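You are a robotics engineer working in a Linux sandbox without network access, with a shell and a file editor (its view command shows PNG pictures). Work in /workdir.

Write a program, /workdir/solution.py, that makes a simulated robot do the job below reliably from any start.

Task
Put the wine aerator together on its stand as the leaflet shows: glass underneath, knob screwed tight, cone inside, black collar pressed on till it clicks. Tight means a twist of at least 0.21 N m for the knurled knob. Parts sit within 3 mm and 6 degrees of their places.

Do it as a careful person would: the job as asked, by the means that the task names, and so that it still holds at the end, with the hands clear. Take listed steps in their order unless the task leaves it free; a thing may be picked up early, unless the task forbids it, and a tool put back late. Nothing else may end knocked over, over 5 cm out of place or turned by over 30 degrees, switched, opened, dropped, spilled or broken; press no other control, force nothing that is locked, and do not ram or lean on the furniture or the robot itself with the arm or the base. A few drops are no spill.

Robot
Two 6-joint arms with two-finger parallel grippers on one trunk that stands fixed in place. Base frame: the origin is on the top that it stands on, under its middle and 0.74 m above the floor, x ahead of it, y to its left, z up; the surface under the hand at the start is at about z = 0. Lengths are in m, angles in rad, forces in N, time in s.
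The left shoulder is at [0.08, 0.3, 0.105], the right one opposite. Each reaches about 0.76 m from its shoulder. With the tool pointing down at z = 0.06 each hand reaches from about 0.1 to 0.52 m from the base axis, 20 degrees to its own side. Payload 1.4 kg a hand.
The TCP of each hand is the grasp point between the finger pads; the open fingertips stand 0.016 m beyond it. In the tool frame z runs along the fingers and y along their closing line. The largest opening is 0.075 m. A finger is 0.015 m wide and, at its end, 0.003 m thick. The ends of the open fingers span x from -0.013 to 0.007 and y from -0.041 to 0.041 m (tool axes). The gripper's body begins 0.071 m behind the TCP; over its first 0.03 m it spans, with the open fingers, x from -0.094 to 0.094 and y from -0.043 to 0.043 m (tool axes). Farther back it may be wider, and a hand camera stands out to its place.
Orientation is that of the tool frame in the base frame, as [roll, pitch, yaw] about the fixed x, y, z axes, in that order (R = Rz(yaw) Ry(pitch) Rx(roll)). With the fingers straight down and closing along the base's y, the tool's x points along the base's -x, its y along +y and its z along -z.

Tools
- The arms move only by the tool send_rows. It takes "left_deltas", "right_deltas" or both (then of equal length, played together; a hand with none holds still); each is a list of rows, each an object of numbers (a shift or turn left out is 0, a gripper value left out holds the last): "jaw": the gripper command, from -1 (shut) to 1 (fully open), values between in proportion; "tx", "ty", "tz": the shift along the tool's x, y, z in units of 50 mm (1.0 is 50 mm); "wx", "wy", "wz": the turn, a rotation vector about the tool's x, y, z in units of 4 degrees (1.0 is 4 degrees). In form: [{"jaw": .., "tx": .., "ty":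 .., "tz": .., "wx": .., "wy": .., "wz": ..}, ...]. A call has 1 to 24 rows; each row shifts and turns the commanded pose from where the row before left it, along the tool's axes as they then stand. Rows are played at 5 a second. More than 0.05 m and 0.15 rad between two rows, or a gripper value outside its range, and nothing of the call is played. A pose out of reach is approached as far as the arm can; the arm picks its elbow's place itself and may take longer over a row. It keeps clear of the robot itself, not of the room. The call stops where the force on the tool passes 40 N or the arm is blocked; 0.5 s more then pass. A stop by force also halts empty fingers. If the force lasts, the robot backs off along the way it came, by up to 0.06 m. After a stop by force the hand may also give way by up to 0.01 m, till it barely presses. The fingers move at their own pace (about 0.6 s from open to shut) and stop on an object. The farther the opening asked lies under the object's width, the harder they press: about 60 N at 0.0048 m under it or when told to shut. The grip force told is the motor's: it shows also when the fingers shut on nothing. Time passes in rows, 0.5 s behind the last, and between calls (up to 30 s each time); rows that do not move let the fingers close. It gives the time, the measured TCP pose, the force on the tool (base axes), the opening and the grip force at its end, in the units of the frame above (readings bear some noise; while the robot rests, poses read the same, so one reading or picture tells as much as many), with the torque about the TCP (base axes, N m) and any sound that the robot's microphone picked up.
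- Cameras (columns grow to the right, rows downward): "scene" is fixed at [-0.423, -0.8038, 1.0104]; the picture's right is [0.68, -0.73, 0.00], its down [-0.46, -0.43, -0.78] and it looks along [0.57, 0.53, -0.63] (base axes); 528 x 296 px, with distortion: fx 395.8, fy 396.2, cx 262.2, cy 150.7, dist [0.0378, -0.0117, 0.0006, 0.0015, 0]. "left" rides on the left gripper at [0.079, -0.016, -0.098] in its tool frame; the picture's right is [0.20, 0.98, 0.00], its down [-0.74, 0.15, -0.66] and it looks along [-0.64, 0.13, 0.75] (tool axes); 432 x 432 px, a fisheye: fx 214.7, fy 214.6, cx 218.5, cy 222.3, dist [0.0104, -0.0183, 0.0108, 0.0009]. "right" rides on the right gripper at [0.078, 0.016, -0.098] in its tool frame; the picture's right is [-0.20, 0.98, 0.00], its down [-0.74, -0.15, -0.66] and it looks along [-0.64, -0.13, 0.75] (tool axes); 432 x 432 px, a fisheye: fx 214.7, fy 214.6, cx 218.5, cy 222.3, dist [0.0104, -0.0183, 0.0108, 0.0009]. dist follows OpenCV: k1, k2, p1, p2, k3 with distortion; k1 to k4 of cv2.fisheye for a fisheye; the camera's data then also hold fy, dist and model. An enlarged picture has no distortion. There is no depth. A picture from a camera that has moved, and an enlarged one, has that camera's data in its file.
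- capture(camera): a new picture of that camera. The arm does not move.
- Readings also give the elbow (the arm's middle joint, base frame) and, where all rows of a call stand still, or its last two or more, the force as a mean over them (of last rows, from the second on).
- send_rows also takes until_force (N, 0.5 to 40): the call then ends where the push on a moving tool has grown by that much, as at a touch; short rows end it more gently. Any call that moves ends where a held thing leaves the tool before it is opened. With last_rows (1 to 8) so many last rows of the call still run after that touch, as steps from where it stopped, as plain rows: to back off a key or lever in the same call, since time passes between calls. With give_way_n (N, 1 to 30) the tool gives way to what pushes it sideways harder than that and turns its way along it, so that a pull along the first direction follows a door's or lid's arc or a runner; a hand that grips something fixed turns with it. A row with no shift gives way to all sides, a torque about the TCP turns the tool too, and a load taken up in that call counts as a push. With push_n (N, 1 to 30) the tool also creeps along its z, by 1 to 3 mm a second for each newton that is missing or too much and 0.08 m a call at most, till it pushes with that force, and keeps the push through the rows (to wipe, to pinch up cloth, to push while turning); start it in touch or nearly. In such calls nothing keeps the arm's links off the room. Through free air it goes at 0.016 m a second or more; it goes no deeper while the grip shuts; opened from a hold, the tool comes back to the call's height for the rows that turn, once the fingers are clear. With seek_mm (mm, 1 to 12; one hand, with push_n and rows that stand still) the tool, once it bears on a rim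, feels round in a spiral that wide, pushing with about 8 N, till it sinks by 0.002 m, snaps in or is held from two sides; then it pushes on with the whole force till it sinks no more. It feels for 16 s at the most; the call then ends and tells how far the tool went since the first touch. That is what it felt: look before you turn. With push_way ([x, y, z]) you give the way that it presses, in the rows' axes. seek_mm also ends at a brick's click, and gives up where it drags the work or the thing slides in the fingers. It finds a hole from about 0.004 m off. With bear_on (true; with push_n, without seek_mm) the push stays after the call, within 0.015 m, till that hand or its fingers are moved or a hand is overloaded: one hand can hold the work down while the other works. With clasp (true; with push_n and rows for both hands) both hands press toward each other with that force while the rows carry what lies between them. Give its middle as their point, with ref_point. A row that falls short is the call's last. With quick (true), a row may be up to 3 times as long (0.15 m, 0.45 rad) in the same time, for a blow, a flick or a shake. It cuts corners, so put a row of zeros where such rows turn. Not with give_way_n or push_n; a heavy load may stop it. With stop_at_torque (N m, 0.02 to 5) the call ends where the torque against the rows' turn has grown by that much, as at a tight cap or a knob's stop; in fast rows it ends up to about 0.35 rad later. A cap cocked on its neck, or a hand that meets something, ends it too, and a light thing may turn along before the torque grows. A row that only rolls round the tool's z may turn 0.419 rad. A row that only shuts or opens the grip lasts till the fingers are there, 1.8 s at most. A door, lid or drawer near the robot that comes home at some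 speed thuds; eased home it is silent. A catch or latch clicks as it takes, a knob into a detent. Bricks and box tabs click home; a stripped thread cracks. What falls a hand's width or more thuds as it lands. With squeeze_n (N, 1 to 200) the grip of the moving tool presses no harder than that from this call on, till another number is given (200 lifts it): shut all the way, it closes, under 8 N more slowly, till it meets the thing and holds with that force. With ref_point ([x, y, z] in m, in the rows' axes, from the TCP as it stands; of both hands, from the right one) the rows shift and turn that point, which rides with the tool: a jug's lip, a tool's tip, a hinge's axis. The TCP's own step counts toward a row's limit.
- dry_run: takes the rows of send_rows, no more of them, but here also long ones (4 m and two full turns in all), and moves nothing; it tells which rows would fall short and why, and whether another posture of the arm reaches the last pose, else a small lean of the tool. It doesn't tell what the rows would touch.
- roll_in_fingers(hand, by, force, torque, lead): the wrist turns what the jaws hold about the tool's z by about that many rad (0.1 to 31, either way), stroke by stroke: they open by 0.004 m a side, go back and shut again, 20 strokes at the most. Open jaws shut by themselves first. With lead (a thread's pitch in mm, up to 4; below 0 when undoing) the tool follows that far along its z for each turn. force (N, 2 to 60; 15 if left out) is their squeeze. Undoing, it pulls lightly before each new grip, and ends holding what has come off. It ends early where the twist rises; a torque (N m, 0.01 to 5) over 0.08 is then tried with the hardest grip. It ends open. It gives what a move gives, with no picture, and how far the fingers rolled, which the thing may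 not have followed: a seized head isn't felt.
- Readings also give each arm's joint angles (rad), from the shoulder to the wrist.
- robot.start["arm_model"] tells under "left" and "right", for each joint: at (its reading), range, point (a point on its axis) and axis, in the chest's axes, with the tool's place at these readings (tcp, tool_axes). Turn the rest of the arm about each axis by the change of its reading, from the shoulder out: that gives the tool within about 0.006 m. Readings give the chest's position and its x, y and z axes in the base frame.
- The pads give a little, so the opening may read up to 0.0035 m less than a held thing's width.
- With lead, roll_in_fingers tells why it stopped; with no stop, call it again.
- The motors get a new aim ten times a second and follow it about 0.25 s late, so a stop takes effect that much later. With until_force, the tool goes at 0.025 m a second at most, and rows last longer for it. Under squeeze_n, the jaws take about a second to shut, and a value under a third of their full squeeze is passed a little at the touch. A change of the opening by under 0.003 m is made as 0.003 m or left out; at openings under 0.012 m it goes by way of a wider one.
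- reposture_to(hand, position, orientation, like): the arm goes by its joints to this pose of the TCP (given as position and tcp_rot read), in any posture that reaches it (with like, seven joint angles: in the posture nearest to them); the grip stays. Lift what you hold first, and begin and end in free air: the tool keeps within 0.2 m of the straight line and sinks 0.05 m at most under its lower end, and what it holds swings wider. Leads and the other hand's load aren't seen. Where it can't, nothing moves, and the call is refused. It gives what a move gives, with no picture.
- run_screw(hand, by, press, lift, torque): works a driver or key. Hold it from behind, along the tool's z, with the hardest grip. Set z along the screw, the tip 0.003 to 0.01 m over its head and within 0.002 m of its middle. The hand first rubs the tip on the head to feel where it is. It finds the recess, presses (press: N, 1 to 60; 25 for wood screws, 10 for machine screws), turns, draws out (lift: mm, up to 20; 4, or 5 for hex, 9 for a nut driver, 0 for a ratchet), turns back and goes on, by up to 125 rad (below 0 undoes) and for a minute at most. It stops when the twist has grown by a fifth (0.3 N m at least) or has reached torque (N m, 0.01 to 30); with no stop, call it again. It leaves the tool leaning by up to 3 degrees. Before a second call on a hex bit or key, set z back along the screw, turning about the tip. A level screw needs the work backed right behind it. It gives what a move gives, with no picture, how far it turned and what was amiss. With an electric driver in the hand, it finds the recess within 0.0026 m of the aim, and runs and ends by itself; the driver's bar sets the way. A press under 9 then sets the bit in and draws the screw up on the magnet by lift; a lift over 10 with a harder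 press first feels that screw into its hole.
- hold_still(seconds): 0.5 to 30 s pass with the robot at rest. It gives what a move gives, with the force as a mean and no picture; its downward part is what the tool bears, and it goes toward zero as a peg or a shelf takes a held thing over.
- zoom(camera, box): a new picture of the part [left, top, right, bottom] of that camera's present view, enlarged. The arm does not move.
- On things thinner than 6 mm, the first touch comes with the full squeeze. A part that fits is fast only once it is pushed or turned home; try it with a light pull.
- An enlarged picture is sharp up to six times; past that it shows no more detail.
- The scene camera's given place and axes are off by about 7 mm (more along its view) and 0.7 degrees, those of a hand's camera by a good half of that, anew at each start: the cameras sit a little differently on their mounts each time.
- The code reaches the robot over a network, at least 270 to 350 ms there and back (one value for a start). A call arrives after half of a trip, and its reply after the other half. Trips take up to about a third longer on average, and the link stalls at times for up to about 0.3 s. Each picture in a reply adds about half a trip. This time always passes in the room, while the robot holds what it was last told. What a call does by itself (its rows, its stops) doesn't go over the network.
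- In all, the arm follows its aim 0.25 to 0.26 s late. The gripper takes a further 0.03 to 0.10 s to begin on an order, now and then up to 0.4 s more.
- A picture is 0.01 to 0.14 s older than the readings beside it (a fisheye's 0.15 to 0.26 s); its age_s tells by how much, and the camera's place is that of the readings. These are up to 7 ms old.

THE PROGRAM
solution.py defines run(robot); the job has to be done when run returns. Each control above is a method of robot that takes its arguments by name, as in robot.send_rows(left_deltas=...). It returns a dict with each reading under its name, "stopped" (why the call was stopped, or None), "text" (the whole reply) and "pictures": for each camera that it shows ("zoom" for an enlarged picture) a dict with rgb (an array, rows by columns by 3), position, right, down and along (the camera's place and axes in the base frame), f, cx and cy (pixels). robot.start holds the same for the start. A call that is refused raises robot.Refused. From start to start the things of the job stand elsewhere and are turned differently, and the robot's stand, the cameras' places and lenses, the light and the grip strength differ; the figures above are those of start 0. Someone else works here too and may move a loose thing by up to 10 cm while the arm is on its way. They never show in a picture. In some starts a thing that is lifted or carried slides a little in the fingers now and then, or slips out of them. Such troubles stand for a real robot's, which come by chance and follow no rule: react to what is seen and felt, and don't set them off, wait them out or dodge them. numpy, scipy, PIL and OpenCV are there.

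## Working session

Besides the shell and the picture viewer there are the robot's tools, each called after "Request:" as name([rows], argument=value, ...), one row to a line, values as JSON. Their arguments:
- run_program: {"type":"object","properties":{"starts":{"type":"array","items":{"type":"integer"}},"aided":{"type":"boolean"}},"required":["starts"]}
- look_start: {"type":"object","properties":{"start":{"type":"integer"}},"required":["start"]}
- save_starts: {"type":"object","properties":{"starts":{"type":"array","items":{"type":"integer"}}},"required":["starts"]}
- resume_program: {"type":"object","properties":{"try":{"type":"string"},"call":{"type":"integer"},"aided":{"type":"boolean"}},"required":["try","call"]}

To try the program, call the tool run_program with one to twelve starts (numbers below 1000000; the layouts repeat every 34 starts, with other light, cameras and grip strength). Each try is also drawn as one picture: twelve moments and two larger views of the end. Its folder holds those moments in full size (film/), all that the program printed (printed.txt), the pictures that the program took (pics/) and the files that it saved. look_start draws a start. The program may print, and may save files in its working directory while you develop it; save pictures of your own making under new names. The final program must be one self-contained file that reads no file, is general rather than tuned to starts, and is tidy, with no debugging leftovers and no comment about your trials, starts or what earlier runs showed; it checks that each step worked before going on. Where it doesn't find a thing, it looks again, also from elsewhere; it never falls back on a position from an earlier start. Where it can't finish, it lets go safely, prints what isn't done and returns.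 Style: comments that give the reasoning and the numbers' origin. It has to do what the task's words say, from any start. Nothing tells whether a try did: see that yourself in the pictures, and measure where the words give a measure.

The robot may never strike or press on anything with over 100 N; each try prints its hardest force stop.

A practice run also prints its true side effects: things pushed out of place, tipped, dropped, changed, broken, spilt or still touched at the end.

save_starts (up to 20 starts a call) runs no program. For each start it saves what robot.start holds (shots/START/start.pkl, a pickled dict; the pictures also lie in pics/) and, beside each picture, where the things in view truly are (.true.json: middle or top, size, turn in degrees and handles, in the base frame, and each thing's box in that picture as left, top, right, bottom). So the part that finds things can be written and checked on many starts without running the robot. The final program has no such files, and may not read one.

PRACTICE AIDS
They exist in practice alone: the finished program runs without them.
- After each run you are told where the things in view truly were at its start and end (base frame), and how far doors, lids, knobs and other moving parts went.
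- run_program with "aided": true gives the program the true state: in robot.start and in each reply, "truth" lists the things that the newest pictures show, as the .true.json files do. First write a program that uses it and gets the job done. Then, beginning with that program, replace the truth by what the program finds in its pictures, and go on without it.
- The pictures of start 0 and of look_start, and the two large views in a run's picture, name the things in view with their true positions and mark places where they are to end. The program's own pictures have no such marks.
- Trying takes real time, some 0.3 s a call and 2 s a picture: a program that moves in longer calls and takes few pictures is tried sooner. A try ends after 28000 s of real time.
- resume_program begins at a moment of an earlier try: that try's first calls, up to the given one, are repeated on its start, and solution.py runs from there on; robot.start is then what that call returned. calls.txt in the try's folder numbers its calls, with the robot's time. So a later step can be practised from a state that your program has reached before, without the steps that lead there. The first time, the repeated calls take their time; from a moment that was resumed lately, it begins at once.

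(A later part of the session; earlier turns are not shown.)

```bash
cd /workdir && ls && wc -l src/*.py
```

```text
dev.py
dims.py
exp
fing.py
fv.py
lay.py
mk.sh
pics
runs
sheet.py
shots
solution.py
src
start0
survey.py
t.py
t10.py
t11.py
t2.py
t3.py
t4.py
t5.py
t6.py
t7.py
t8.py
t9.py
tmp
   95 src/belief.py
   87 src/body.py
   43 src/cam.py
  169 src/fit.py
  116 src/job.py
  119 src/kin.py
   21 src/parts.py
  272 src/plan.py
  168 src/rig.py
  118 src/shape.py
   49 src/spec.py
 1257 total
```

```bash
cd /workdir && cat src/kin.py src/cam.py src/shape.py src/parts.py
```

```text
import copy
import dataclasses
import functools
import itertools

import cv2
import numpy as np
from scipy.spatial import ConvexHull
from scipy.spatial.transform import Rotation

UP = np.array([0.0, 0.0, 1.0])

def unit(v):
    v = np.asarray(v, float)
    return v / np.maximum(np.linalg.norm(v, axis=-1, keepdims=True), 1e-12)

def rot(v):
    return Rotation.from_rotvec(v).as_matrix()

def rotvec(R):
    return Rotation.from_matrix(R).as_rotvec()

def pose(R=np.eye(3), p=(0, 0, 0)):
    R, p = np.asarray(R, float), np.asarray(p, float)
    T = np.zeros(np.broadcast_shapes(R.shape[:-2], p.shape[:-1]) + (4, 4))
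    T[..., :3, :3], T[..., :3, 3], T[..., 3, 3] = R, p, 1
    return T

def inv(T):
    Rt = np.swapaxes(T[..., :3, :3], -1, -2)
    return pose(Rt, -(Rt @ T[..., :3, 3:])[..., 0])

def apply(T, P):
    return np.asarray(P) @ np.swapaxes(T[..., :3, :3], -1, -2) + (T[:3, 3] if T.ndim == 2 else T[..., None, :3, 3])

def turn(axis, a):
    a = np.asarray(a, float)
    i, j = (axis + 1) % 3, (axis + 2) % 3
    T = np.zeros(a.shape + (4, 4))
    T[..., axis, axis] = T[..., 3, 3] = 1
    T[..., i, i] = T[..., j, j] = np.cos(a)
    T[..., j, i] = np.sin(a)
    T[..., i, j] = -np.sin(a)
    return T

def shift(x=0.0, y=0.0, z=0.0):
    return pose(p=(x, y, z))

SIDE = {"left": 1, "right": -1}
OTHER = {"left": "right", "right": "left"}
UPPER, FORE, FORE_UP, WRIST = 0.264, 0.245, 0.06, 0.0739
TCP_OFF = np.array([0.044, 0.0, 0.1662])
Q_LOW = np.array([-2.583, -1.536, 0.035, -1.536, -1.536, -2.059])
Q_HIGH = np.array([3.019, 2.059, 3.054, 1.536, 1.536, 2.059])

def links(hand, q):
    q = np.asarray(q, float)
    s = SIDE[hand]
    a = shift(0.06, 0.3 * s, 0.105) @ turn(2, -s * q[..., 0]) @ shift(0.02) @ turn(1, q[..., 1])
    b = a @ shift(z=UPPER) @ turn(1, q[..., 2])
    c = b @ shift(-FORE_UP, 0, FORE) @ turn(1, q[..., 3])
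    d = c @ shift(z=WRIST) @ turn(0, -s * q[..., 4])
    e = d @ turn(2, -s * q[..., 5]) @ pose(p=TCP_OFF)
    return a, b, c, d, e

def fk(hand, q):
    return links(hand, q)[-1]

def ik(hand, T):
    s = SIDE[hand]
    R = T[..., :3, :3]
    w = T[..., :3, 3] - R @ TCP_OFF - [0.06, 0.3 * s, 0.105]
    yaw = np.arctan2(w[..., 1], w[..., 0])
    R = turn(2, -yaw)[..., :3, :3] @ R
    side = -np.arcsin(np.clip(R[..., 1, 2], -1, 1))
    pitch = np.arctan2(R[..., 0, 2], R[..., 2, 2]) % (2 * np.pi)
    roll = np.arctan2(R[..., 1, 0], R[..., 1, 1])
    r = np.hypot(w[..., 0], w[..., 1]) - 0.02 - WRIST * np.sin(pitch)
    z = w[..., 2] - WRIST * np.cos(pitch)
    fore = np.hypot(FORE, FORE_UP)
    c = (r * r + z * z - UPPER ** 2 - fore ** 2) / (2 * UPPER * fore)
    bend = np.arccos(np.clip(c, -1, 0.98))
    q1 = np.arctan2(r, z) - np.arctan2(fore * np.sin(bend), UPPER + fore * np.cos(bend))
    q2 = bend + np.arctan2(FORE_UP, FORE)
    q = np.stack([-s * yaw, q1, q2, pitch - q1 - q2, -s * side, -s * roll], -1)
    margin = np.minimum(q - Q_LOW, Q_HIGH - q).min(-1)
    return q, np.minimum(margin, np.where(c < 0.98, bend - 0.35, 0.83 - c))

def read_pose(r, hand):
    return pose(Rotation.from_euler("xyz", r[hand + "_tcp_rot"]).as_matrix(), r[hand + "_position"])

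def read_joints(r, hand):
    return np.array(r[hand + "_joint angles"])[[0, 1, 3, 4, 5, 6]] - [0, 0, 0, 0, np.pi / 2, 0]

def skew(p):
    return np.cross(np.eye(3), p)

def joint_twists(hand, q):
    a, b, c, d, _ = links(hand, q)
    s = SIDE[hand]
    axes = np.array([-s * UP, a[:3, 1], b[:3, 1], c[:3, 1], -s * d[:3, 0], -s * d[:3, 2]])
    points = np.array([[0.06, 0.3 * s, 0], a[:3, 3], b[:3, 3], c[:3, 3], d[:3, 3], d[:3, 3]])
    return np.c_[np.cross(points, axes), axes].T

def own_twists(T):
    R = T[:3, :3]
    return np.block([[R, skew(T[:3, 3]) @ R], [np.zeros((3, 3)), R]])

def about(p):
    return np.block([[np.eye(3), -skew(p)], [np.zeros((3, 3)), np.eye(3)]])

def between(A, B):
    return np.r_[B[:3, 3] - A[:3, 3], rotvec(B[:3, :3] @ A[:3, :3].T)]

def line(A, B, step, angle=0.1):
    d = between(A, B)
    n = int(max(1, np.ceil(np.linalg.norm(d[:3]) / step), np.ceil(np.linalg.norm(d[3:]) / angle)))
    u = np.arange(1, n + 1)[:, None] / n
    return pose(rot(u * d[3:]) @ A[:3, :3], A[:3, 3] + u * d[:3])

class View:
    def __init__(self, pic):
        self.rgb = pic["rgb"]
        self.T = pose(Rotation.from_matrix(np.array([pic["right"], pic["down"], pic["along"]]).T).as_matrix(), pic["position"])
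        self.f = np.array([pic["f"], pic.get("fy", pic["f"])])
        self.c = np.array([pic["cx"], pic["cy"]])
        self.model = pic.get("model")
        self.dist = pic.get("dist")
        self.size = np.array(self.rgb.shape[1::-1])

    def pixels(self, P):
        x, y, z = P[..., 0], P[..., 1], P[..., 2]
        if self.model == "fisheye":
            k, r = self.dist, np.hypot(x, y) + 1e-12
            t = np.minimum(np.arctan2(r, z), 1.5)
            s = t * (1 + t * t * (k[0] + t * t * (k[1] + t * t * (k[2] + t * t * k[3])))) / r
            x, y = x * s, y * s
        else:
            z = np.maximum(z, 1e-3)
            x, y = x / z, y / z
            if self.model == "radial":
                k, r2 = self.dist, np.minimum(x * x + y * y, 2.0)
                s = 1 + r2 * (k[0] + r2 * (k[1] + r2 * k[4]))
                x, y = x * s + 2 * k[2] * x * y + k[3] * (r2 + 2 * x * x), y * s + k[2] * (r2 + 2 * y * y) + 2 * k[3] * x * y
        return np.stack([x * float(self.f[0]) + float(self.c[0]), y * float(self.f[1]) + float(self.c[1])], -1)

    def project(self, P):
        return self.pixels((np.asarray(P) - self.T[:3, 3]) @ self.T[:3, :3])

    def box(self, P):
        """The pixel box to enlarge so as to see the points P. A fisheye's enlargement spans the box's straightened corners."""
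        C = (P - self.T[:3, 3]) @ self.T[:3, :3]
        flat = np.clip(C[:, :2] / np.maximum(C[:, 2:], 0.01), -1.5, 1.5)
        middle = (flat.min(0) + flat.max(0)) / 2
        half = self.size / self.f * max((np.ptp(flat, axis=0) * self.f / self.size).max(), 1 / 6) / 2
        if half.max() > 0.8:
            return None
        t, o = np.linspace(-1, 1, 9), np.ones(9)
        left, top, right, bottom = (self.pixels(np.c_[middle + half * np.c_[x, y], o]) for x, y in ((-o, t), (t, -o), (o, t), (t, o)))
        low = np.clip([left[:, 0].max(), top[:, 1].max()], 0, self.size - 24)
        high = np.clip([right[:, 0].min(), bottom[:, 1].min()], low + 24, self.size)
        return [*low.tolist(), *high.tolist()]

def edge_points(a, b, step, weight):
    n = max(1, int(round(np.linalg.norm(b - a) / step)))
    t = (np.arange(n)[:, None] + 0.5) / n
    return np.c_[a + t * (b - a), np.tile(unit(b - a), (n, 1)), np.full(n, weight)]


class Lathe:
    CELL = 0.00025

    def __init__(self, profile, at=(0, 0, 0), box=None):
        p = np.array([(*v, 1)[:3] for v in profile], float)
        self.rz, self.weight = p[:, :2] / 1000, p[:, 2]
        self.at = np.array(at) / 1000
        self.box = None if box is None else np.array(box) / 1000
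        self.table = None

    def raster(self):
        self.cell = max(self.CELL, np.ptp(self.rz, axis=0).max() / 800)
        self.low, self.high = np.array([0, self.rz[:, 1].min() - 0.002]), self.rz.max(0) + 0.002
        grid = np.stack(np.meshgrid(*[np.arange(a, b + self.cell, self.cell) for a, b in zip(self.low, self.high)], indexing="ij"), -1)
        poly = np.where((self.rz[:, :1] == 0) & (np.arange(2) == 0), -1.0, self.rz)
        poly = np.array([q for a, b, c in zip(self.rz, poly, np.roll(self.rz, 1, 0)) for q in ((a,) if a[0] else (b, a) if c[0] == 0 else (a, b))])
        dist, inside = np.full(grid.shape[:2], np.inf), np.zeros(grid.shape[:2], bool)
        for a, b in zip(poly, np.roll(poly, -1, 0)):
            t = np.clip((grid - a) @ (b - a) / max((b - a) @ (b - a), 1e-12), 0, 1)
            dist = np.minimum(dist, np.linalg.norm(grid - a - t[..., None] * (b - a), axis=-1))
            if a[1] != b[1]:
                cut = a[0] + (grid[..., 1] - a[1]) * (b[0] - a[0]) / (b[1] - a[1])
                inside ^= ((a[1] > grid[..., 1]) != (b[1] > grid[..., 1])) & (grid[..., 0] < cut)
        self.table = np.where(inside, -dist, dist).astype(np.float32)

    def distance(self, P):
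        if self.table is None:
            self.raster()
        x, y, z = P[..., 0] - self.at[0], P[..., 1] - self.at[1], P[..., 2] - self.at[2]
        r = np.hypot(x, y) if self.box is None else np.maximum(np.maximum(abs(x) - self.box[0], abs(y) - self.box[1]), 0)
        rc, zc = np.minimum(r, self.high[0]), np.clip(z, self.low[1], self.high[1])
        d = self.table[(rc / self.cell + 0.5).astype(int), ((zc - self.low[1]) / self.cell + 0.5).astype(int)]
        out = np.hypot(r - rc, z - zc)
        return np.where(out > 0, np.hypot(d, out), d)

    def edges(self, eye, step):
        """Points, directions and weights of the creases and, seen from eye, the outlines."""
        out = []

        def corners(r, z):
            return np.c_[np.array([[1, 1], [-1, 1], [-1, -1], [1, -1]]) * (self.box + r), np.full(4, z)]

        x, y, height = eye - self.at
        for (r, z), w, (r2, z2), w2 in zip(self.rz, self.weight, np.roll(self.rz, -1, 0), np.roll(self.weight, -1)):
            if r == 0:
                continue
            if self.box is not None:
                c = corners(r, z)
                for a, b, e in zip(c, np.roll(c, -1, 0), corners(r2, z2)):
                    if w:
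                        out.append(edge_points(a, b, step, w))
                    if r2 and abs(z2 - z) > 0.0045:
                        out.append(edge_points(a, e, step, max(w, w2)))
                continue
            if w:
                t = np.linspace(0, 2 * np.pi, max(8, int(2 * np.pi * r / step)), endpoint=False)
                o = np.ones_like(t)
                out.append(np.c_[r * np.cos(t), r * np.sin(t), z * o, -np.sin(t), np.cos(t), 0 * o, w * o])
            if z2 > z + 0.0035:
                c = (r + (r2 - r) / (z2 - z) * (height - z)) / max(np.hypot(x, y), 1e-6)
                for t in np.arctan2(y, x) + np.array([-1, 1]) * np.arccos(np.clip(c, -1, 1)):
                    way = np.array([np.cos(t), np.sin(t), 0])
                    out.append(edge_points(r * way + z * UP, r2 * way + z2 * UP, step, float(abs(c) < 1)))
        out = np.vstack(out)
        out[:, :3] += self.at
        return out

    def corners(self):
        r = self.rz[:, 0].max() + (np.zeros(2) if self.box is None else self.box)
        return self.at + np.array([[-r[0], -r[1], self.rz[:, 1].min()], [r[0], r[1], self.rz[:, 1].max()]])


class Shape:
    def __init__(self, *solids, clear=False):
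        self.solids, self.clear = solids, clear
        c = np.vstack([s.corners() for s in solids])
        self.low, self.high = c.min(0), c.max(0)
        self.middle, self.radius = (self.low + self.high) / 2, np.linalg.norm(self.high - self.low) / 2

    def distance(self, P):
        return np.min([s.distance(P) for s in self.solids], 0)

    def edges(self, eye, step):
        return np.vstack([s.edges(eye, step) for s in self.solids])

    def hides(self, P, eye, slack=-0.0003):
        """Which points lie behind this shape, by marching along the rays to the eye."""
        hidden = np.zeros(len(P), bool)
        way = unit(eye - P)
        mid = ((self.middle - P) * way).sum(1)
        half = np.sqrt(np.maximum((self.radius + 0.005) ** 2 - ((self.middle - P) ** 2).sum(1) + mid ** 2, 0))
        t, end = np.maximum(mid - half, 0), np.minimum(mid + half, np.linalg.norm(eye - P, axis=1))
        live = np.nonzero(t < end)[0]
        while len(live):
            steps = t[live, None] + np.arange(6) * 0.0012
            d = self.distance(P[live, None] + steps[..., None] * way[live, None])
            hidden[live] = (d < slack).any(1)
            t[live] = steps[:, -1] + np.maximum(d[:, -1] - slack, 0.0012)
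            live = live[~hidden[live] & (t[live] < end[live])]
        return hidden

    def skin(self):
        """Some points that span the surface."""
        P = self.edges(np.array([1.0, 0, 0]), 0.004)[:, :3]
        picked = [0]
        gap = np.linalg.norm(P - P[0], axis=1)
        while len(picked) < 40:
            picked.append(gap.argmax())
            gap = np.minimum(gap, np.linalg.norm(P - P[picked[-1]], axis=1))
        return P[picked]

PARTS = {
    "base": Shape(
        Lathe([(0, 3), (55, 3), (55, 18.8), (53.8, 20), (0, 20)], box=(35, 0)),
        Lathe([(10.3, 20), (16, 20), (16, 63.3), (13.7, 63.3), (10.3, 58.3)], at=(-50, 0, 0), box=(0, 0)),
        Lathe([(30.6, 20), (35, 20), (35, 26), (32.5, 26), (30.6, 23.8)], at=(40, 0, 0))),
    "dish": Shape(Lathe([(0, 0), (28, 0), (30, 2), (30, 17), (27.9, 17), (25.9, 15.4), (25.9, 4), (0, 4)])),
    "glass": Shape(Lathe([(0, 0), (23.1, 0), (25.7, 74), (24, 74, 0), (21.5, 6, 0), (0, 6)]), clear=True),
    "column": Shape(
        Lathe([(0, 0), (8.3, 0), (10, 1.7), (10, 130), (7, 130), (7, 143.9), (5.7, 144.8), (0, 144.8)], box=(0, 0)),
        Lathe([(0, 144.8), (3.9, 144.8), (3.9, 157.7), (2.9, 159), (0, 159)])),
    "arm": Shape(
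        Lathe([(8.7, 0), (17, 0), (17, 16.4), (8.7, 16.4), (7.2, 15), (7.2, 1.6)], box=(0, 0)),
        Lathe([(0, 0), (11.9, 0), (11.9, 15.3), (0, 15.3)], at=(42, 0, 0), box=(15, 0)),
        Lathe([(15.1, 0), (25.6, 0), (25.6, 16.4), (17.1, 16.4), (15.1, 14.5)], at=(90, 0, 0))),
    "knob": Shape(Lathe([(0, 0), (11, 0), (11, 6), (16, 6), (16, 19.5), (14, 22), (0, 22)])),
    "body": Shape(Lathe([(0, 0), (14, 0), (14.8, 1), (14.8, 49.7), (23, 49.7), (23, 86), (21, 86), (19, 84), (19, 54.5), (0, 54.5)])),
    "cone": Shape(Lathe([(0, 0), (14.7, 0), (17.7, 3.3), (5.6, 13.5), (5.6, 42.8), (3.8, 45), (0, 45)])),
    "collar": Shape(Lathe([(25.4, 0), (28.1, 0), (28.1, 44), (27.2, 44), (25, 42), (25, 20), (19, 16), (19, 8), (23.3, 8), (23.3, 2.7)])),
    "sieve": Shape(Lathe([(0, 0), (20.6, 0), (24.6, 5), (24.6, 11.9), (28.3, 11.9), (28.3, 23), (23.6, 23), (21.5, 21), (21.5, 5.6), (0, 5.6)])),
}
```

```bash
cd /workdir && cat src/body.py src/spec.py src/plan.py
```

```text
class Hull:
    """A convex solid given by its corners in mm, with those of its edges that show well."""

    def __init__(self, points, lines=()):
        self.points, self.lines = np.array(points) / 1000, np.array(lines).reshape(-1, 2, 3) / 1000
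        self.planes = np.unique(ConvexHull(self.points).equations.round(6), axis=0)

    def distance(self, P):
        return (P @ self.planes[:, :3].T + self.planes[:, 3]).max(-1)

    def edges(self, eye, step):
        return np.vstack([np.zeros((0, 7))] + [edge_points(a, b, step, 1) for a, b in self.lines])

    def corners(self):
        return np.array([self.points.min(0), self.points.max(0)])


class Balls:
    """A rough stand-in for a part of the robot."""
    clear = False

    def __init__(self, centres, radii):
        self.centres, self.radii = centres, radii

    def distance(self, P):
        square = (P * P).sum(-1)[..., None] - 2 * P @ self.centres.T + (self.centres ** 2).sum(1)
        return (np.sqrt(np.maximum(square, 0)) - self.radii).min(-1)

    def hides(self, P, eye, slack):
        way, to = unit(P - eye), self.centres - eye
        along = way @ to.T
        near = (to * to).sum(1) - along ** 2 < (self.radii + slack) ** 2
        return (near & (along > 0) & (along < np.linalg.norm(P - eye, axis=1)[:, None])).any(1)


def chain(a, b, n):
    return np.linspace(a, b, n) / 1000


# A finger in tool axes, y counted from its inner face: a wedge for the tip and one for the root.
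TIP = [(5.4, 0, 16), (6.8, 2.4, 16), (-4.3, 0, 16), (-4.3, 2.4, 16), (7.2, 0.4, -15), (8, 7.3, -15), (-30.7, 0.8, -15), (-30.7, 5, -15)]
ROOT = TIP[4:] + [(7, 2.9, -50), (7.7, 22.3, -50), (-62, 2, -41), (-62, 12, -45), (-92, 2, -48), (-92, 22, -66), (7, 22, -66), (7, 2, -66), (-92, 2, -66)]
FINGER_EDGES = [((5.4, -0.1, 16), (7.2, 0.4, -15)), ((7.2, 0.4, -15), (7, 2.9, -50)), ((6.8, 2.4, 16), (7.4, 4.6, 0)),
                ((7.4, 4.6, 0), (8, 7.3, -15)), ((8, 7.3, -15), (7.7, 22.3, -50)), ((-4.3, -0.4, 16), (-42, 1.3, -28.2)),
                ((5.4, -0.1, 16), (6.8, 2.4, 16)), ((5.4, -0.1, 16), (-4.3, -0.4, 16))]
PALM = [(x, y, z) for x in (-94, 7) for y in (-43, 43) for z in (-66, -101)]


@functools.lru_cache(64)
def gripper(opening_mm, clear=False):
    def placed(points, side):
        return (np.array(points) + [0, opening_mm / 2, 0]) * [1, side, 1]

    tips = [Hull(placed(TIP, side), placed(FINGER_EDGES, side)) for side in (1, -1)]
    return Shape(*tips, *[Hull(placed(ROOT, side)) for side in (1, -1)], Hull(PALM), clear=clear)


def balls(*groups):
    """Rows of x, y, z, radius, and the air that is to be left round the ball."""
    return np.vstack([np.c_[points, np.full(len(points), r / 1000), np.full(len(points), air / 1000)] for points, r, air in groups])


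FINGER_BALLS = balls((chain((4.5, 1.5, 14.5), (-3, 1.5, 14.5), 2), 1.8, 1.5),
                     (chain((4.5, 2.5, 7), (4, 4, -15), 4), 3.3, 1.5), (chain((-8, 2, 7), (-27, 3, -15), 4), 2.8, 1.5),
                     (chain((1, 7, -26), (-2, 12, -55), 3), 9, 3), (chain((-35, 5, -28), (-83, 12, -57), 5), 9, 4),
                     (chain((-25, 10, -45), (-55, 12, -57), 2), 12, 3))
HAND_BALLS = balls(*[(chain((-8, y, -83), (-78, y, -83), 4), 20, 6) for y in (-27, 0, 27)],
                   (chain((-44, 0, -110), (-44, 0, -200), 4), 35, 10), (chain((0, 0, -118), (55, 0, -112), 3), 16, 6))
CAMERA_BALL = {hand: balls((chain((83, -20 * s, -108), (0, 0, 0), 1), 20, 8)) for hand, s in SIDE.items()}
UPPER_BALLS = balls((chain((0, 0, 90), (0, 0, 264), 5), 42, 15))
FORE_BALLS = balls((chain((-60, 0, 40), (-60, 0, 245), 6), 36, 15))
WRIST_BALLS = balls((chain((-50, 0, 74), (0, 0, 74), 2), 36, 12))
FOOT_BALLS = {hand: balls((chain((60, 300 * s, 15), (60, 300 * s, 55), 2), 45, 0), (chain((80, 300 * s, 105), (0, 0, 0), 1), 52, 0))
              for hand, s in SIDE.items()}
MAST_BALLS = balls((chain((0, 0, 10), (0, 0, 45), 2), 58, 0), (chain((0, 0, 80), (-135, 0, 540), 16), 28, 0),
                   (chain((-135, 0, 570), (-135, 0, 680), 4), 30, 0), (chain((-80, -30, 700), (-80, 30, 700), 2), 60, 0))


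def arm_balls(hand, q, opening, load=None):
    """Centres, radii and wanted air of the balls that cover an arm; load holds more of them in tool axes."""
    a, b, c, _, e = links(hand, q)
    finger = FINGER_BALLS + [0, opening / 2, 0, 0, 0]
    tool = np.vstack([finger, finger * [1, -1, 1, 1, 1], HAND_BALLS, CAMERA_BALL[hand]] + ([] if load is None else [load]))
    groups = ((a, UPPER_BALLS), (b, FORE_BALLS), (c, WRIST_BALLS), (e, tool))
    table = np.vstack([g for _, g in groups])
    return np.concatenate([apply(T, g[:, :3]) for T, g in groups], -2), table[:, 3], table[:, 4]

BOARD = [(-210, -96.5, 0), (210, -96.5, 0), (210, 38, 265), (-210, 38, 265)]
SHAPES = {**PARTS, "leaflet": Shape(Hull(BOARD + [(-210, 96.5, 0), (210, 96.5, 0)], list(zip(BOARD, np.roll(BOARD, 1, 0)))))}

PLAY, DRIFT = 0.002, 0.004


@dataclasses.dataclass
class Step:
    """How a part is held and where it goes; lengths in mm."""
    on: str            # the part that takes it
    seat: tuple        # its place in that part's frame
    depth: float       # how far above the seat it is clear of that part
    bites: list        # where the pads go: the point between them, the part's width there, and turns about its axis in degrees
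    pad: float         # how far beyond the TCP such a point lies
    squeeze: float     # N
    ways: int = 0      # in how many turns about its axis it looks the same; 0 for a round one


STEPS = {
    "dish": Step("base", (40, 0, 20), 6, [((0, 0, 15), 60, [0])], 10, 30),
    "glass": Step("dish", (0, 0, 4), 13, [((0, 0, 48), 49.6, [0])], 2, 20),
    "column": Step("base", (-50, 0, 20), 43.3, [((0, 0, 90), 20, [0]), ((0, 0, 115), 20, [0])], 11, 60, 4),
    "arm": Step("column", (0, 0, 130), 29, [((0, 0, 12), 34, [0, 180]), ((35, 0, 11.5), 23.8, [0, 180]),
                                            ((90, 0, 12), 51.2, [-40, -20, 0, 20, 40, 140, 160, 180, 200, 220])], 10, 50, 1),
    "knob": Step("column", (0, 0, 153), 6, [((0, 0, 14), 32, [0])], 9, 40),
    "body": Step("arm", (90, 0, -33.8), 50.2, [((0, 0, 70), 46, [0])], 4, 40),
    "cone": Step("body", (0, 0, 54), 32, [((0, 0, 39), 11.2, [0])], 9, 20),
    "collar": Step("body", (0, 0, 78.5), 20.5, [((0, 0, 24), 56.2, [0])], 2, 60),
    "sieve": Step("collar", (0, 0, 32.1), 11.9, [((0, 0, 21), 56.6, [0])], 10, 30),
}
KNOB_HOME, PITCH = 0.1463, 0.00125
TIGHT = 0.38
PRESS = 32
STIFFNESS = np.array([80, 80, 80, 10, 10, 7])
STAND_OFF = 0.075
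GOOD_FIT = 0.18
MOUNT = {"left": pose(rot([-0.5997, -0.488, 1.3037]), [0.0786, -0.0163, -0.0973]),
         "right": pose(rot([-0.515, -0.6325, 1.6898]), [0.0787, 0.0163, -0.0985])}
HOVER = 0.018


def seat_of(name):
    return shift(*np.array(STEPS[name].seat) / 1000)


def play_of(name, mm, degrees):
    """A covariance for a part's pose; a round part's turn about its axis means nothing and is left alone."""
    return spread(mm, degrees * np.array([1, 1, name not in STEPS or STEPS[name].ways > 0]))

@dataclasses.dataclass
class Grip:
    """A way to hold a part."""
    hand: str
    tool: np.ndarray   # the tool's pose in the part's frame
    width: float
    cost: float = 0.0

    @property
    def opening(self):
        """Coming in, the jaws leave 9 mm a side for what is not known of the part's place."""
        return min(self.width + 0.018, 0.075)

    @property
    def parting(self):
        """Letting go, 6 mm a side will do, and 4 mm on the cone's stem."""
        return min(self.width + (0.012 if self.width > 0.015 else 0.008), 0.075)


@dataclasses.dataclass
class Visit:
    """How a hand comes to a part, or leaves it, at one place."""
    cost: float
    grip: Grip
    spin: np.ndarray = None   # a turn about the part's axis under which it looks the same
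    way: np.ndarray = None    # from the grip to where the open jaws are clear of it


def cheapest(options):
    return min((option for option in options if np.isfinite(option.cost)), key=lambda option: option.cost, default=None)


def spins(name):
    n = STEPS[name].ways or 36
    return turn(2, np.arange(n) * 2 * np.pi / n)


def grips(name, steep=False):
    """The jaws close across the part's axis and lean about their closing line.

    With a positive lean the camera is low and sees under the part; about 30 degrees is best for that, and for the
    wrist's reach over the stand. Steep leans are for a part that lies on its side."""
    step = STEPS[name]
    leans = (-55, -42, -30, -18, -5, 10, 20, 28, 36, 44, 52, 60) + ((-85, -70, 48, 68, 76, 88) if steep else ())
    for k, (bite, width, turns) in enumerate(step.bites):
        for a, lean, hand in itertools.product(np.radians(turns), leans, SIDE):
            tool = shift(*np.array(bite) / 1000) @ turn(2, a) @ turn(1, np.pi - np.radians(lean)) @ shift(z=-step.pad / 1000)
            yield Grip(hand, tool, width / 1000, 0.4 * k + abs(np.sin(a)) + abs(lean - 30) / 60)


def moved_by(T, way):
    return pose(p=way) @ T


def push_bias(hand, q, point, force):
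    """By how much the soft joints' aim has to lead for the tool to bear straight down at a point."""
    return joint_twists(hand, q).T @ np.r_[-force * UP, np.cross(point, -force * UP)] / STIFFNESS


def outside(hull, P):
    """How far points lie outside a convex outline on the table."""
    return (P[..., :2] @ hull.equations[:, :2].T + hull.equations[:, 2]).max(-1)


class Planner:
    """Finds grips and paths that are in reach and keep clear of all that the belief holds."""

    def __init__(self, belief, opening):
        self.belief, self.opening = belief, opening
        self.rest = {hand: belief.joints[hand] for hand in SIDE}
        around = np.array([unit(v) for v in itertools.product((-1, 0, 1), repeat=2)])
        robot = np.vstack([MAST_BALLS[:, :4], *(np.column_stack(arm_balls(hand, self.rest[hand], 0.075)[:2]) for hand in SIDE)])
        plates = [(0.06 + x, 0.3 * s + y) for x in (-0.035, 0.035) for y in (-0.1, 0.1) for s in (1, -1)]
        self.free = ConvexHull(np.vstack([(robot[:, None, :2] + robot[:, None, 3:] * around).reshape(-1, 2), plates]))
        self.table = None

    def map_room(self):
        """Walls may be near, but none runs between the robot and the things; between the things there is table."""
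        things = self.things()
        feet = {name: apply(T, SHAPES[name].skin)[:, :2] for name, T in things.items()}
        self.free = ConvexHull(np.vstack([self.free.points, *feet.values()]))
        self.table = ConvexHull(np.vstack([*feet.values(), [(0.06, -0.2), (0.06, 0.2)]]))

    def solve(self, hand, T):
        """The joints as they are to read for a true tool pose, and their margin to the limits."""
        q, margin = ik(hand, T)
        q = q - self.belief.correction(hand)
        return q, np.minimum(margin + 0.03, np.minimum(q - Q_LOW, Q_HIGH - q).min(-1))

    def things(self, without=()):
        b = self.belief
        return {name: b.pose(name) for name in SHAPES if name in b.local and name not in without and b.parent[name] not in SIDE}

    def clearance(self, hand, Q, opening, things, other_joints, load=None):
        """For each row of joints: the least room beyond the wanted air, up to 0.03 m, and the reach out of known space."""
        P, radii, air = arm_balls(hand, Q + self.belief.correction(hand), opening, load)
        gap = P[..., 2].copy()
        need = radii + air
        for name, T in things.items():
            shape = SHAPES[name]
            near = np.linalg.norm(P - apply(T, shape.middle), axis=-1) < shape.radius + need + 0.03
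            if near.any():
                gap[near] = np.minimum(gap[near], shape.distance(apply(inv(T), P[near])) - (0.015 if name == "leaflet" else 0))
        other = OTHER[hand]
        centres, r, _ = arm_balls(other, other_joints, 0.075)
        fixed = np.vstack([MAST_BALLS[:12, :4], FOOT_BALLS[other][:, :4], np.c_[centres, r + 0.02][r > 0.01]])
        big = radii > 0.0025
        gap[:, big] = np.minimum(gap[:, big], Balls(fixed[:, :3], fixed[:, 3]).distance(P[:, big]))
        own = len(UPPER_BALLS) + len(FORE_BALLS)
        gap[:, own:] = np.minimum(gap[:, own:], Balls(FOOT_BALLS[hand][:, :3], FOOT_BALLS[hand][:, 3]).distance(P[:, own:]))
        for k in range(len(UPPER_BALLS)):
            gap[:, own + 2:] = np.minimum(gap[:, own + 2:], np.linalg.norm(P[:, own + 2:] - P[:, k:k + 1], axis=-1) - radii[k])
        return np.minimum((gap - need).min(-1), 0.03), np.maximum(outside(self.free, P[:, big]) + radii[big], 0).max(-1)

    def cost(self, hand, stations, opening, things):
        """What speaks against each of several series of tool poses; infinite where one is out of reach or collides."""
        Q, margin = self.solve(hand, stations)
        margin = margin.min(0)
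        cost = 3 * np.maximum(0.3 - margin, 0) + 0.5 * abs(Q[0, :, 4]) + 0.15 * abs(Q[0, :, 5])
        cost[margin < 0.05] = np.inf
        room, over = np.ones(len(cost)), np.zeros(len(cost))
        for rows in Q:
            ok = np.isfinite(cost)
            if not ok.any():
                break
            r, o = self.clearance(hand, rows[ok], opening, things, self.rest[OTHER[hand]])
            room[ok], over[ok] = np.minimum(room[ok], r), np.maximum(over[ok], o)
            cost[(room < 0) | (over > 0.12)] = np.inf
        return cost + 100 * np.maximum(0.004 - room, 0) + 12 * over

    def visit(self, name, grip, T, rise, opening, turns=None, extra=None):
        """The best way to have the part at pose T in this grip, with room to raise it and for the open jaws to come or go.

        The jaws come along their own line; where the arm lacks the reach for that, from above or level."""
        turns = spins(name) if turns is None else turns
        tool = T @ turns @ grip.tool
        things = {**self.things(), name: T}
        cost = self.cost(grip.hand, np.array([moved_by(tool, u * rise * UP) for u in (0, 0.5, 1)]), opening, things)
        cost += 0 if extra is None else extra(tool)
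        best = np.argsort(cost)[:min(8, np.isfinite(cost).sum())]
        back = -tool[best, :3, 2]
        options = []
        for k, way in enumerate((back, 0.7 * unit(0.2 * back + UP), unit(back * [1, 1, 0.25]))):
            stations = np.array([moved_by(tool[best], u * STAND_OFF * way) for u in (0.3, 0.6, 1)])
            total = grip.cost + cost[best] + 0.5 * self.cost(grip.hand, stations, opening, things) + 0.5 * k
            options += [Visit(c, grip, turns[i], STAND_OFF * w) for c, i, w in zip(total, best, way)]
        return cheapest(options) or Visit(np.inf, grip)

    def take(self, name, grip):
        """How to pick a part up where it is; from a seat it has to come all the way out."""
        rise = 0.03 if self.belief.parent[name] is None else STEPS[name].depth / 1000 + HOVER
        return self.visit(name, grip, self.belief.pose(name), rise, grip.opening)

    def give(self, name, grip):
        """How to set a part into its seat, with the seat's mouth in the camera's view and, for the collar, room to press."""
        step = STEPS[name]
        T = self.belief.pose(step.on) @ seat_of(name)
        mouth = T[:3, 3] + step.depth / 1000 * UP

        def extra(tool):
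            ray = unit(apply(inv(moved_by(tool, (step.depth / 1000 + 0.004) * UP) @ MOUNT[grip.hand]), mouth[None])[:, 0])
            cost = 10 * np.maximum(np.arccos(ray[:, 2]) - 0.7, 0)
            if name == "collar":
                Q = self.solve(grip.hand, tool)[0]
                Q = Q + [push_bias(grip.hand, q, mouth, PRESS) for q in Q]
                cost += 20 * np.maximum(0.05 - np.minimum(Q - Q_LOW, Q_HIGH - Q).min(-1), 0)
            return cost

        return self.visit(name, grip, T, step.depth / 1000 + HOVER, grip.parting, extra=extra)

    def relay(self, name, takes, gives):
        """A free place on the table where one grip can set the part down and another can take it up again."""
        shape, things = SHAPES[name], self.things([name])
        lies = shift(z=0.01) @ turn(1, -np.pi / 2) if name == "column" else np.eye(4)
        lies = pose(p=-apply(lies, shape.middle) * [1, 1, 0]) @ lies
        rng = np.random.default_rng(0)
        poses = pose(p=rng.uniform([0.05, -0.7, 0], [0.6, 0.7, 0], (4000, 3))) @ turn(2, rng.uniform(0, 2 * np.pi, 4000)) @ lies
        P = apply(poses, shape.skin)
        robot = np.vstack([MAST_BALLS[:2], *FOOT_BALLS.values()])
        room = np.min([Balls(robot[:, :3], robot[:, 3] + 0.05).distance(P), *(SHAPES[n].distance(apply(inv(T), P)) for n, T in things.items())], (0, 2))
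        good = np.nonzero((room > 0.03) & (outside(self.table, P).max(1) < 0))[0][:400 if STEPS[name].ways else 80]
        poses, total, chosen = poses[good], 8 * np.maximum(0.08 - room[good], 0), []
        for visits in (takes, gives):
            visits = [v for hand in SIDE for v in sorted((v for v in visits if v.grip.hand == hand), key=lambda v: v.cost)[:8]]
            costs = []
            for v in visits:
                tool = (poses[:, None] @ spins(name)[::1 if STEPS[name].ways else 2] @ v.grip.tool).reshape(-1, 4, 4)
                stations = np.array([tool, moved_by(tool, 0.03 * UP), moved_by(tool, -STAND_OFF * tool[:, :3, 2])])
                costs.append(v.cost + self.cost(v.grip.hand, stations, v.grip.opening, things).reshape(len(poses), -1).min(1))
            total = total + np.min(costs, 0)
            chosen.append([visits[i] for i in np.argmin(costs, 0)])
        for i in np.argsort(total)[:min(10, np.isfinite(total).sum())]:
            take = chosen[0][i]
            give = self.visit(name, take.grip, poses[i], 0.03, take.grip.opening)
            if np.isfinite(give.cost):
                return total[i], take, poses[i], give
        return np.inf, None, None, None

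    def plan(self, name, held=None):
        """How to take a part, and how to set it down: in its seat, or at a pose on the table to be taken anew."""
        lying = name == "column" or self.belief.pose(name)[2, 2] < 0.7
        takes = [Visit(0, held)] if held else [self.take(name, grip) for grip in grips(name, lying)]
        takes = [take for take in takes if np.isfinite(take.cost)]
        pairs = [(take.cost + give.cost, take, None, give) for take in takes for give in [self.give(name, take.grip)]]
        best = min(pairs, key=lambda plan: plan[0], default=(np.inf,))
        if best[0] > 9 and takes:
            gives = [give for grip in grips(name, name == "column") if np.isfinite((give := self.give(name, grip)).cost)]
            if gives:
                detour = self.relay(name, takes, gives)
                best = detour if detour[0] + 3 < best[0] else best
        self.last = best[0]
        return best[1:] if np.isfinite(best[0]) else None

    def strokes(self):
        """The grip, the arrival and half the arc for turning the knob; 100 degrees at most, for the wrist's sake."""
        step = np.radians(5)
        turns, things = turn(2, np.arange(72) * step), self.things()
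        options = []
        for grip in grips("knob"):
            ends = [self.belief.pose("column") @ shift(z=z) for z in (KNOB_HOME, seat_of("knob")[2, 3])]
            cost = self.cost(grip.hand, np.array([T @ turns @ grip.tool for T in ends]), grip.parting, {n: T for n, T in things.items() if n != "knob"})
            for half in (10, 8, 6, 4, 3):
                worst = np.max([np.roll(cost, k) for k in range(-half, half + 1)], 0)
                if np.isfinite(worst.min()):
                    visit = self.visit("knob", grip, ends[1], 0, grip.opening, turns[[worst.argmin()]])
                    visit.cost, visit.half = visit.cost + worst.min() + 16 / half, half * step
                    options.append(visit)
        return cheapest(options)

    def choose_rest(self, hand):
        """A high pose for the idle arm, far from the stand and inside the space that is known to be free."""
        Q = np.array([[yaw, *bend, 0, 0] for yaw in np.radians(np.arange(-60, 91, 15)) for bend in ((-0.15, 1.25, 1.2), (-0.15, 0.85, 1.3))])
        room, over = self.clearance(hand, Q, 0.075, self.things(), self.rest[OTHER[hand]])
        P = arm_balls(hand, Q, 0.075)[0][:, len(UPPER_BALLS):]
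        far = np.linalg.norm(P - self.belief.pose("base")[:3, 3] - 0.25 * UP, axis=-1).min(1)
        cost = 100 * (0.03 - room) + 12 * over + 5 * np.maximum(0.4 - far, 0) + 0.2 * abs(Q[:, 0]) - 0.3 * Q[:, 2]
        self.rest[hand] = Q[cost.argmin()]

    def path(self, hand, start, goal, opening, load=None):
        """Joint waypoints from start to goal by way of raised or drawn-in poses, or None."""
        things, other = self.things(), self.belief.joints[OTHER[hand]]

        def vias(q):
            T = fk(hand, q)
            inward = np.r_[[0.06, 0.3 * SIDE[hand]] - T[:2, 3], 0]
            moves = [z * UP + pull * unit(inward) for z in (0.03, 0.07, 0.13, 0.22, 0.32) for pull in (0, np.linalg.norm(inward) - 0.27)]
            high = [[q[0], -0.15, 1.25, 1.2, 0, 0], [q[0], -0.15, 0.85, 1.3, 0, 0]]
            return [q, *np.clip(ik(hand, moved_by(T, moves))[0], Q_LOW + 0.06, Q_HIGH - 0.06), *high]

        nodes = np.array(vias(start) + vias(goal))
        n = len(nodes) // 2
        ends, over = self.clearance(hand, nodes[[0, n]], opening, things, other, load)
        tips = fk(hand, nodes)[:, :3, 3]

        @functools.cache
        def leg(i, j):
            """The room asked for grows from what there is at the ends to 20 mm on the way."""
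            Q = np.linspace(nodes[i], nodes[j], 2 + int(abs(nodes[i] - nodes[j]).max() / 0.04))
            away = np.linalg.norm(fk(hand, Q)[:, None, :3, 3] - tips[[0, n]], axis=-1)
            wanted = np.minimum((np.minimum(ends, 0.004) - 0.003 + 0.15 * away).min(1), 0.02)
            room, out = self.clearance(hand, Q, opening, things, other, load)
            return out.max() if (room >= wanted).all() else np.inf

        def length(way):
            return np.linalg.norm(np.diff(tips[way], axis=0), axis=1).sum() + 0.05 * abs(np.diff(nodes[way], axis=0)).sum()

        ways = sorted(([0, i, n + j, n] for i in range(n) for j in range(n)), key=length)
        for limit, way in itertools.product(over.max() + np.array([0.02, 0.06, 0.15]), ways):
            if all(i == j or leg(i, j) < limit for i, j in (way[:2], way[2:], way[1:3])):
                return nodes[list(dict.fromkeys(way))]
        return None
```

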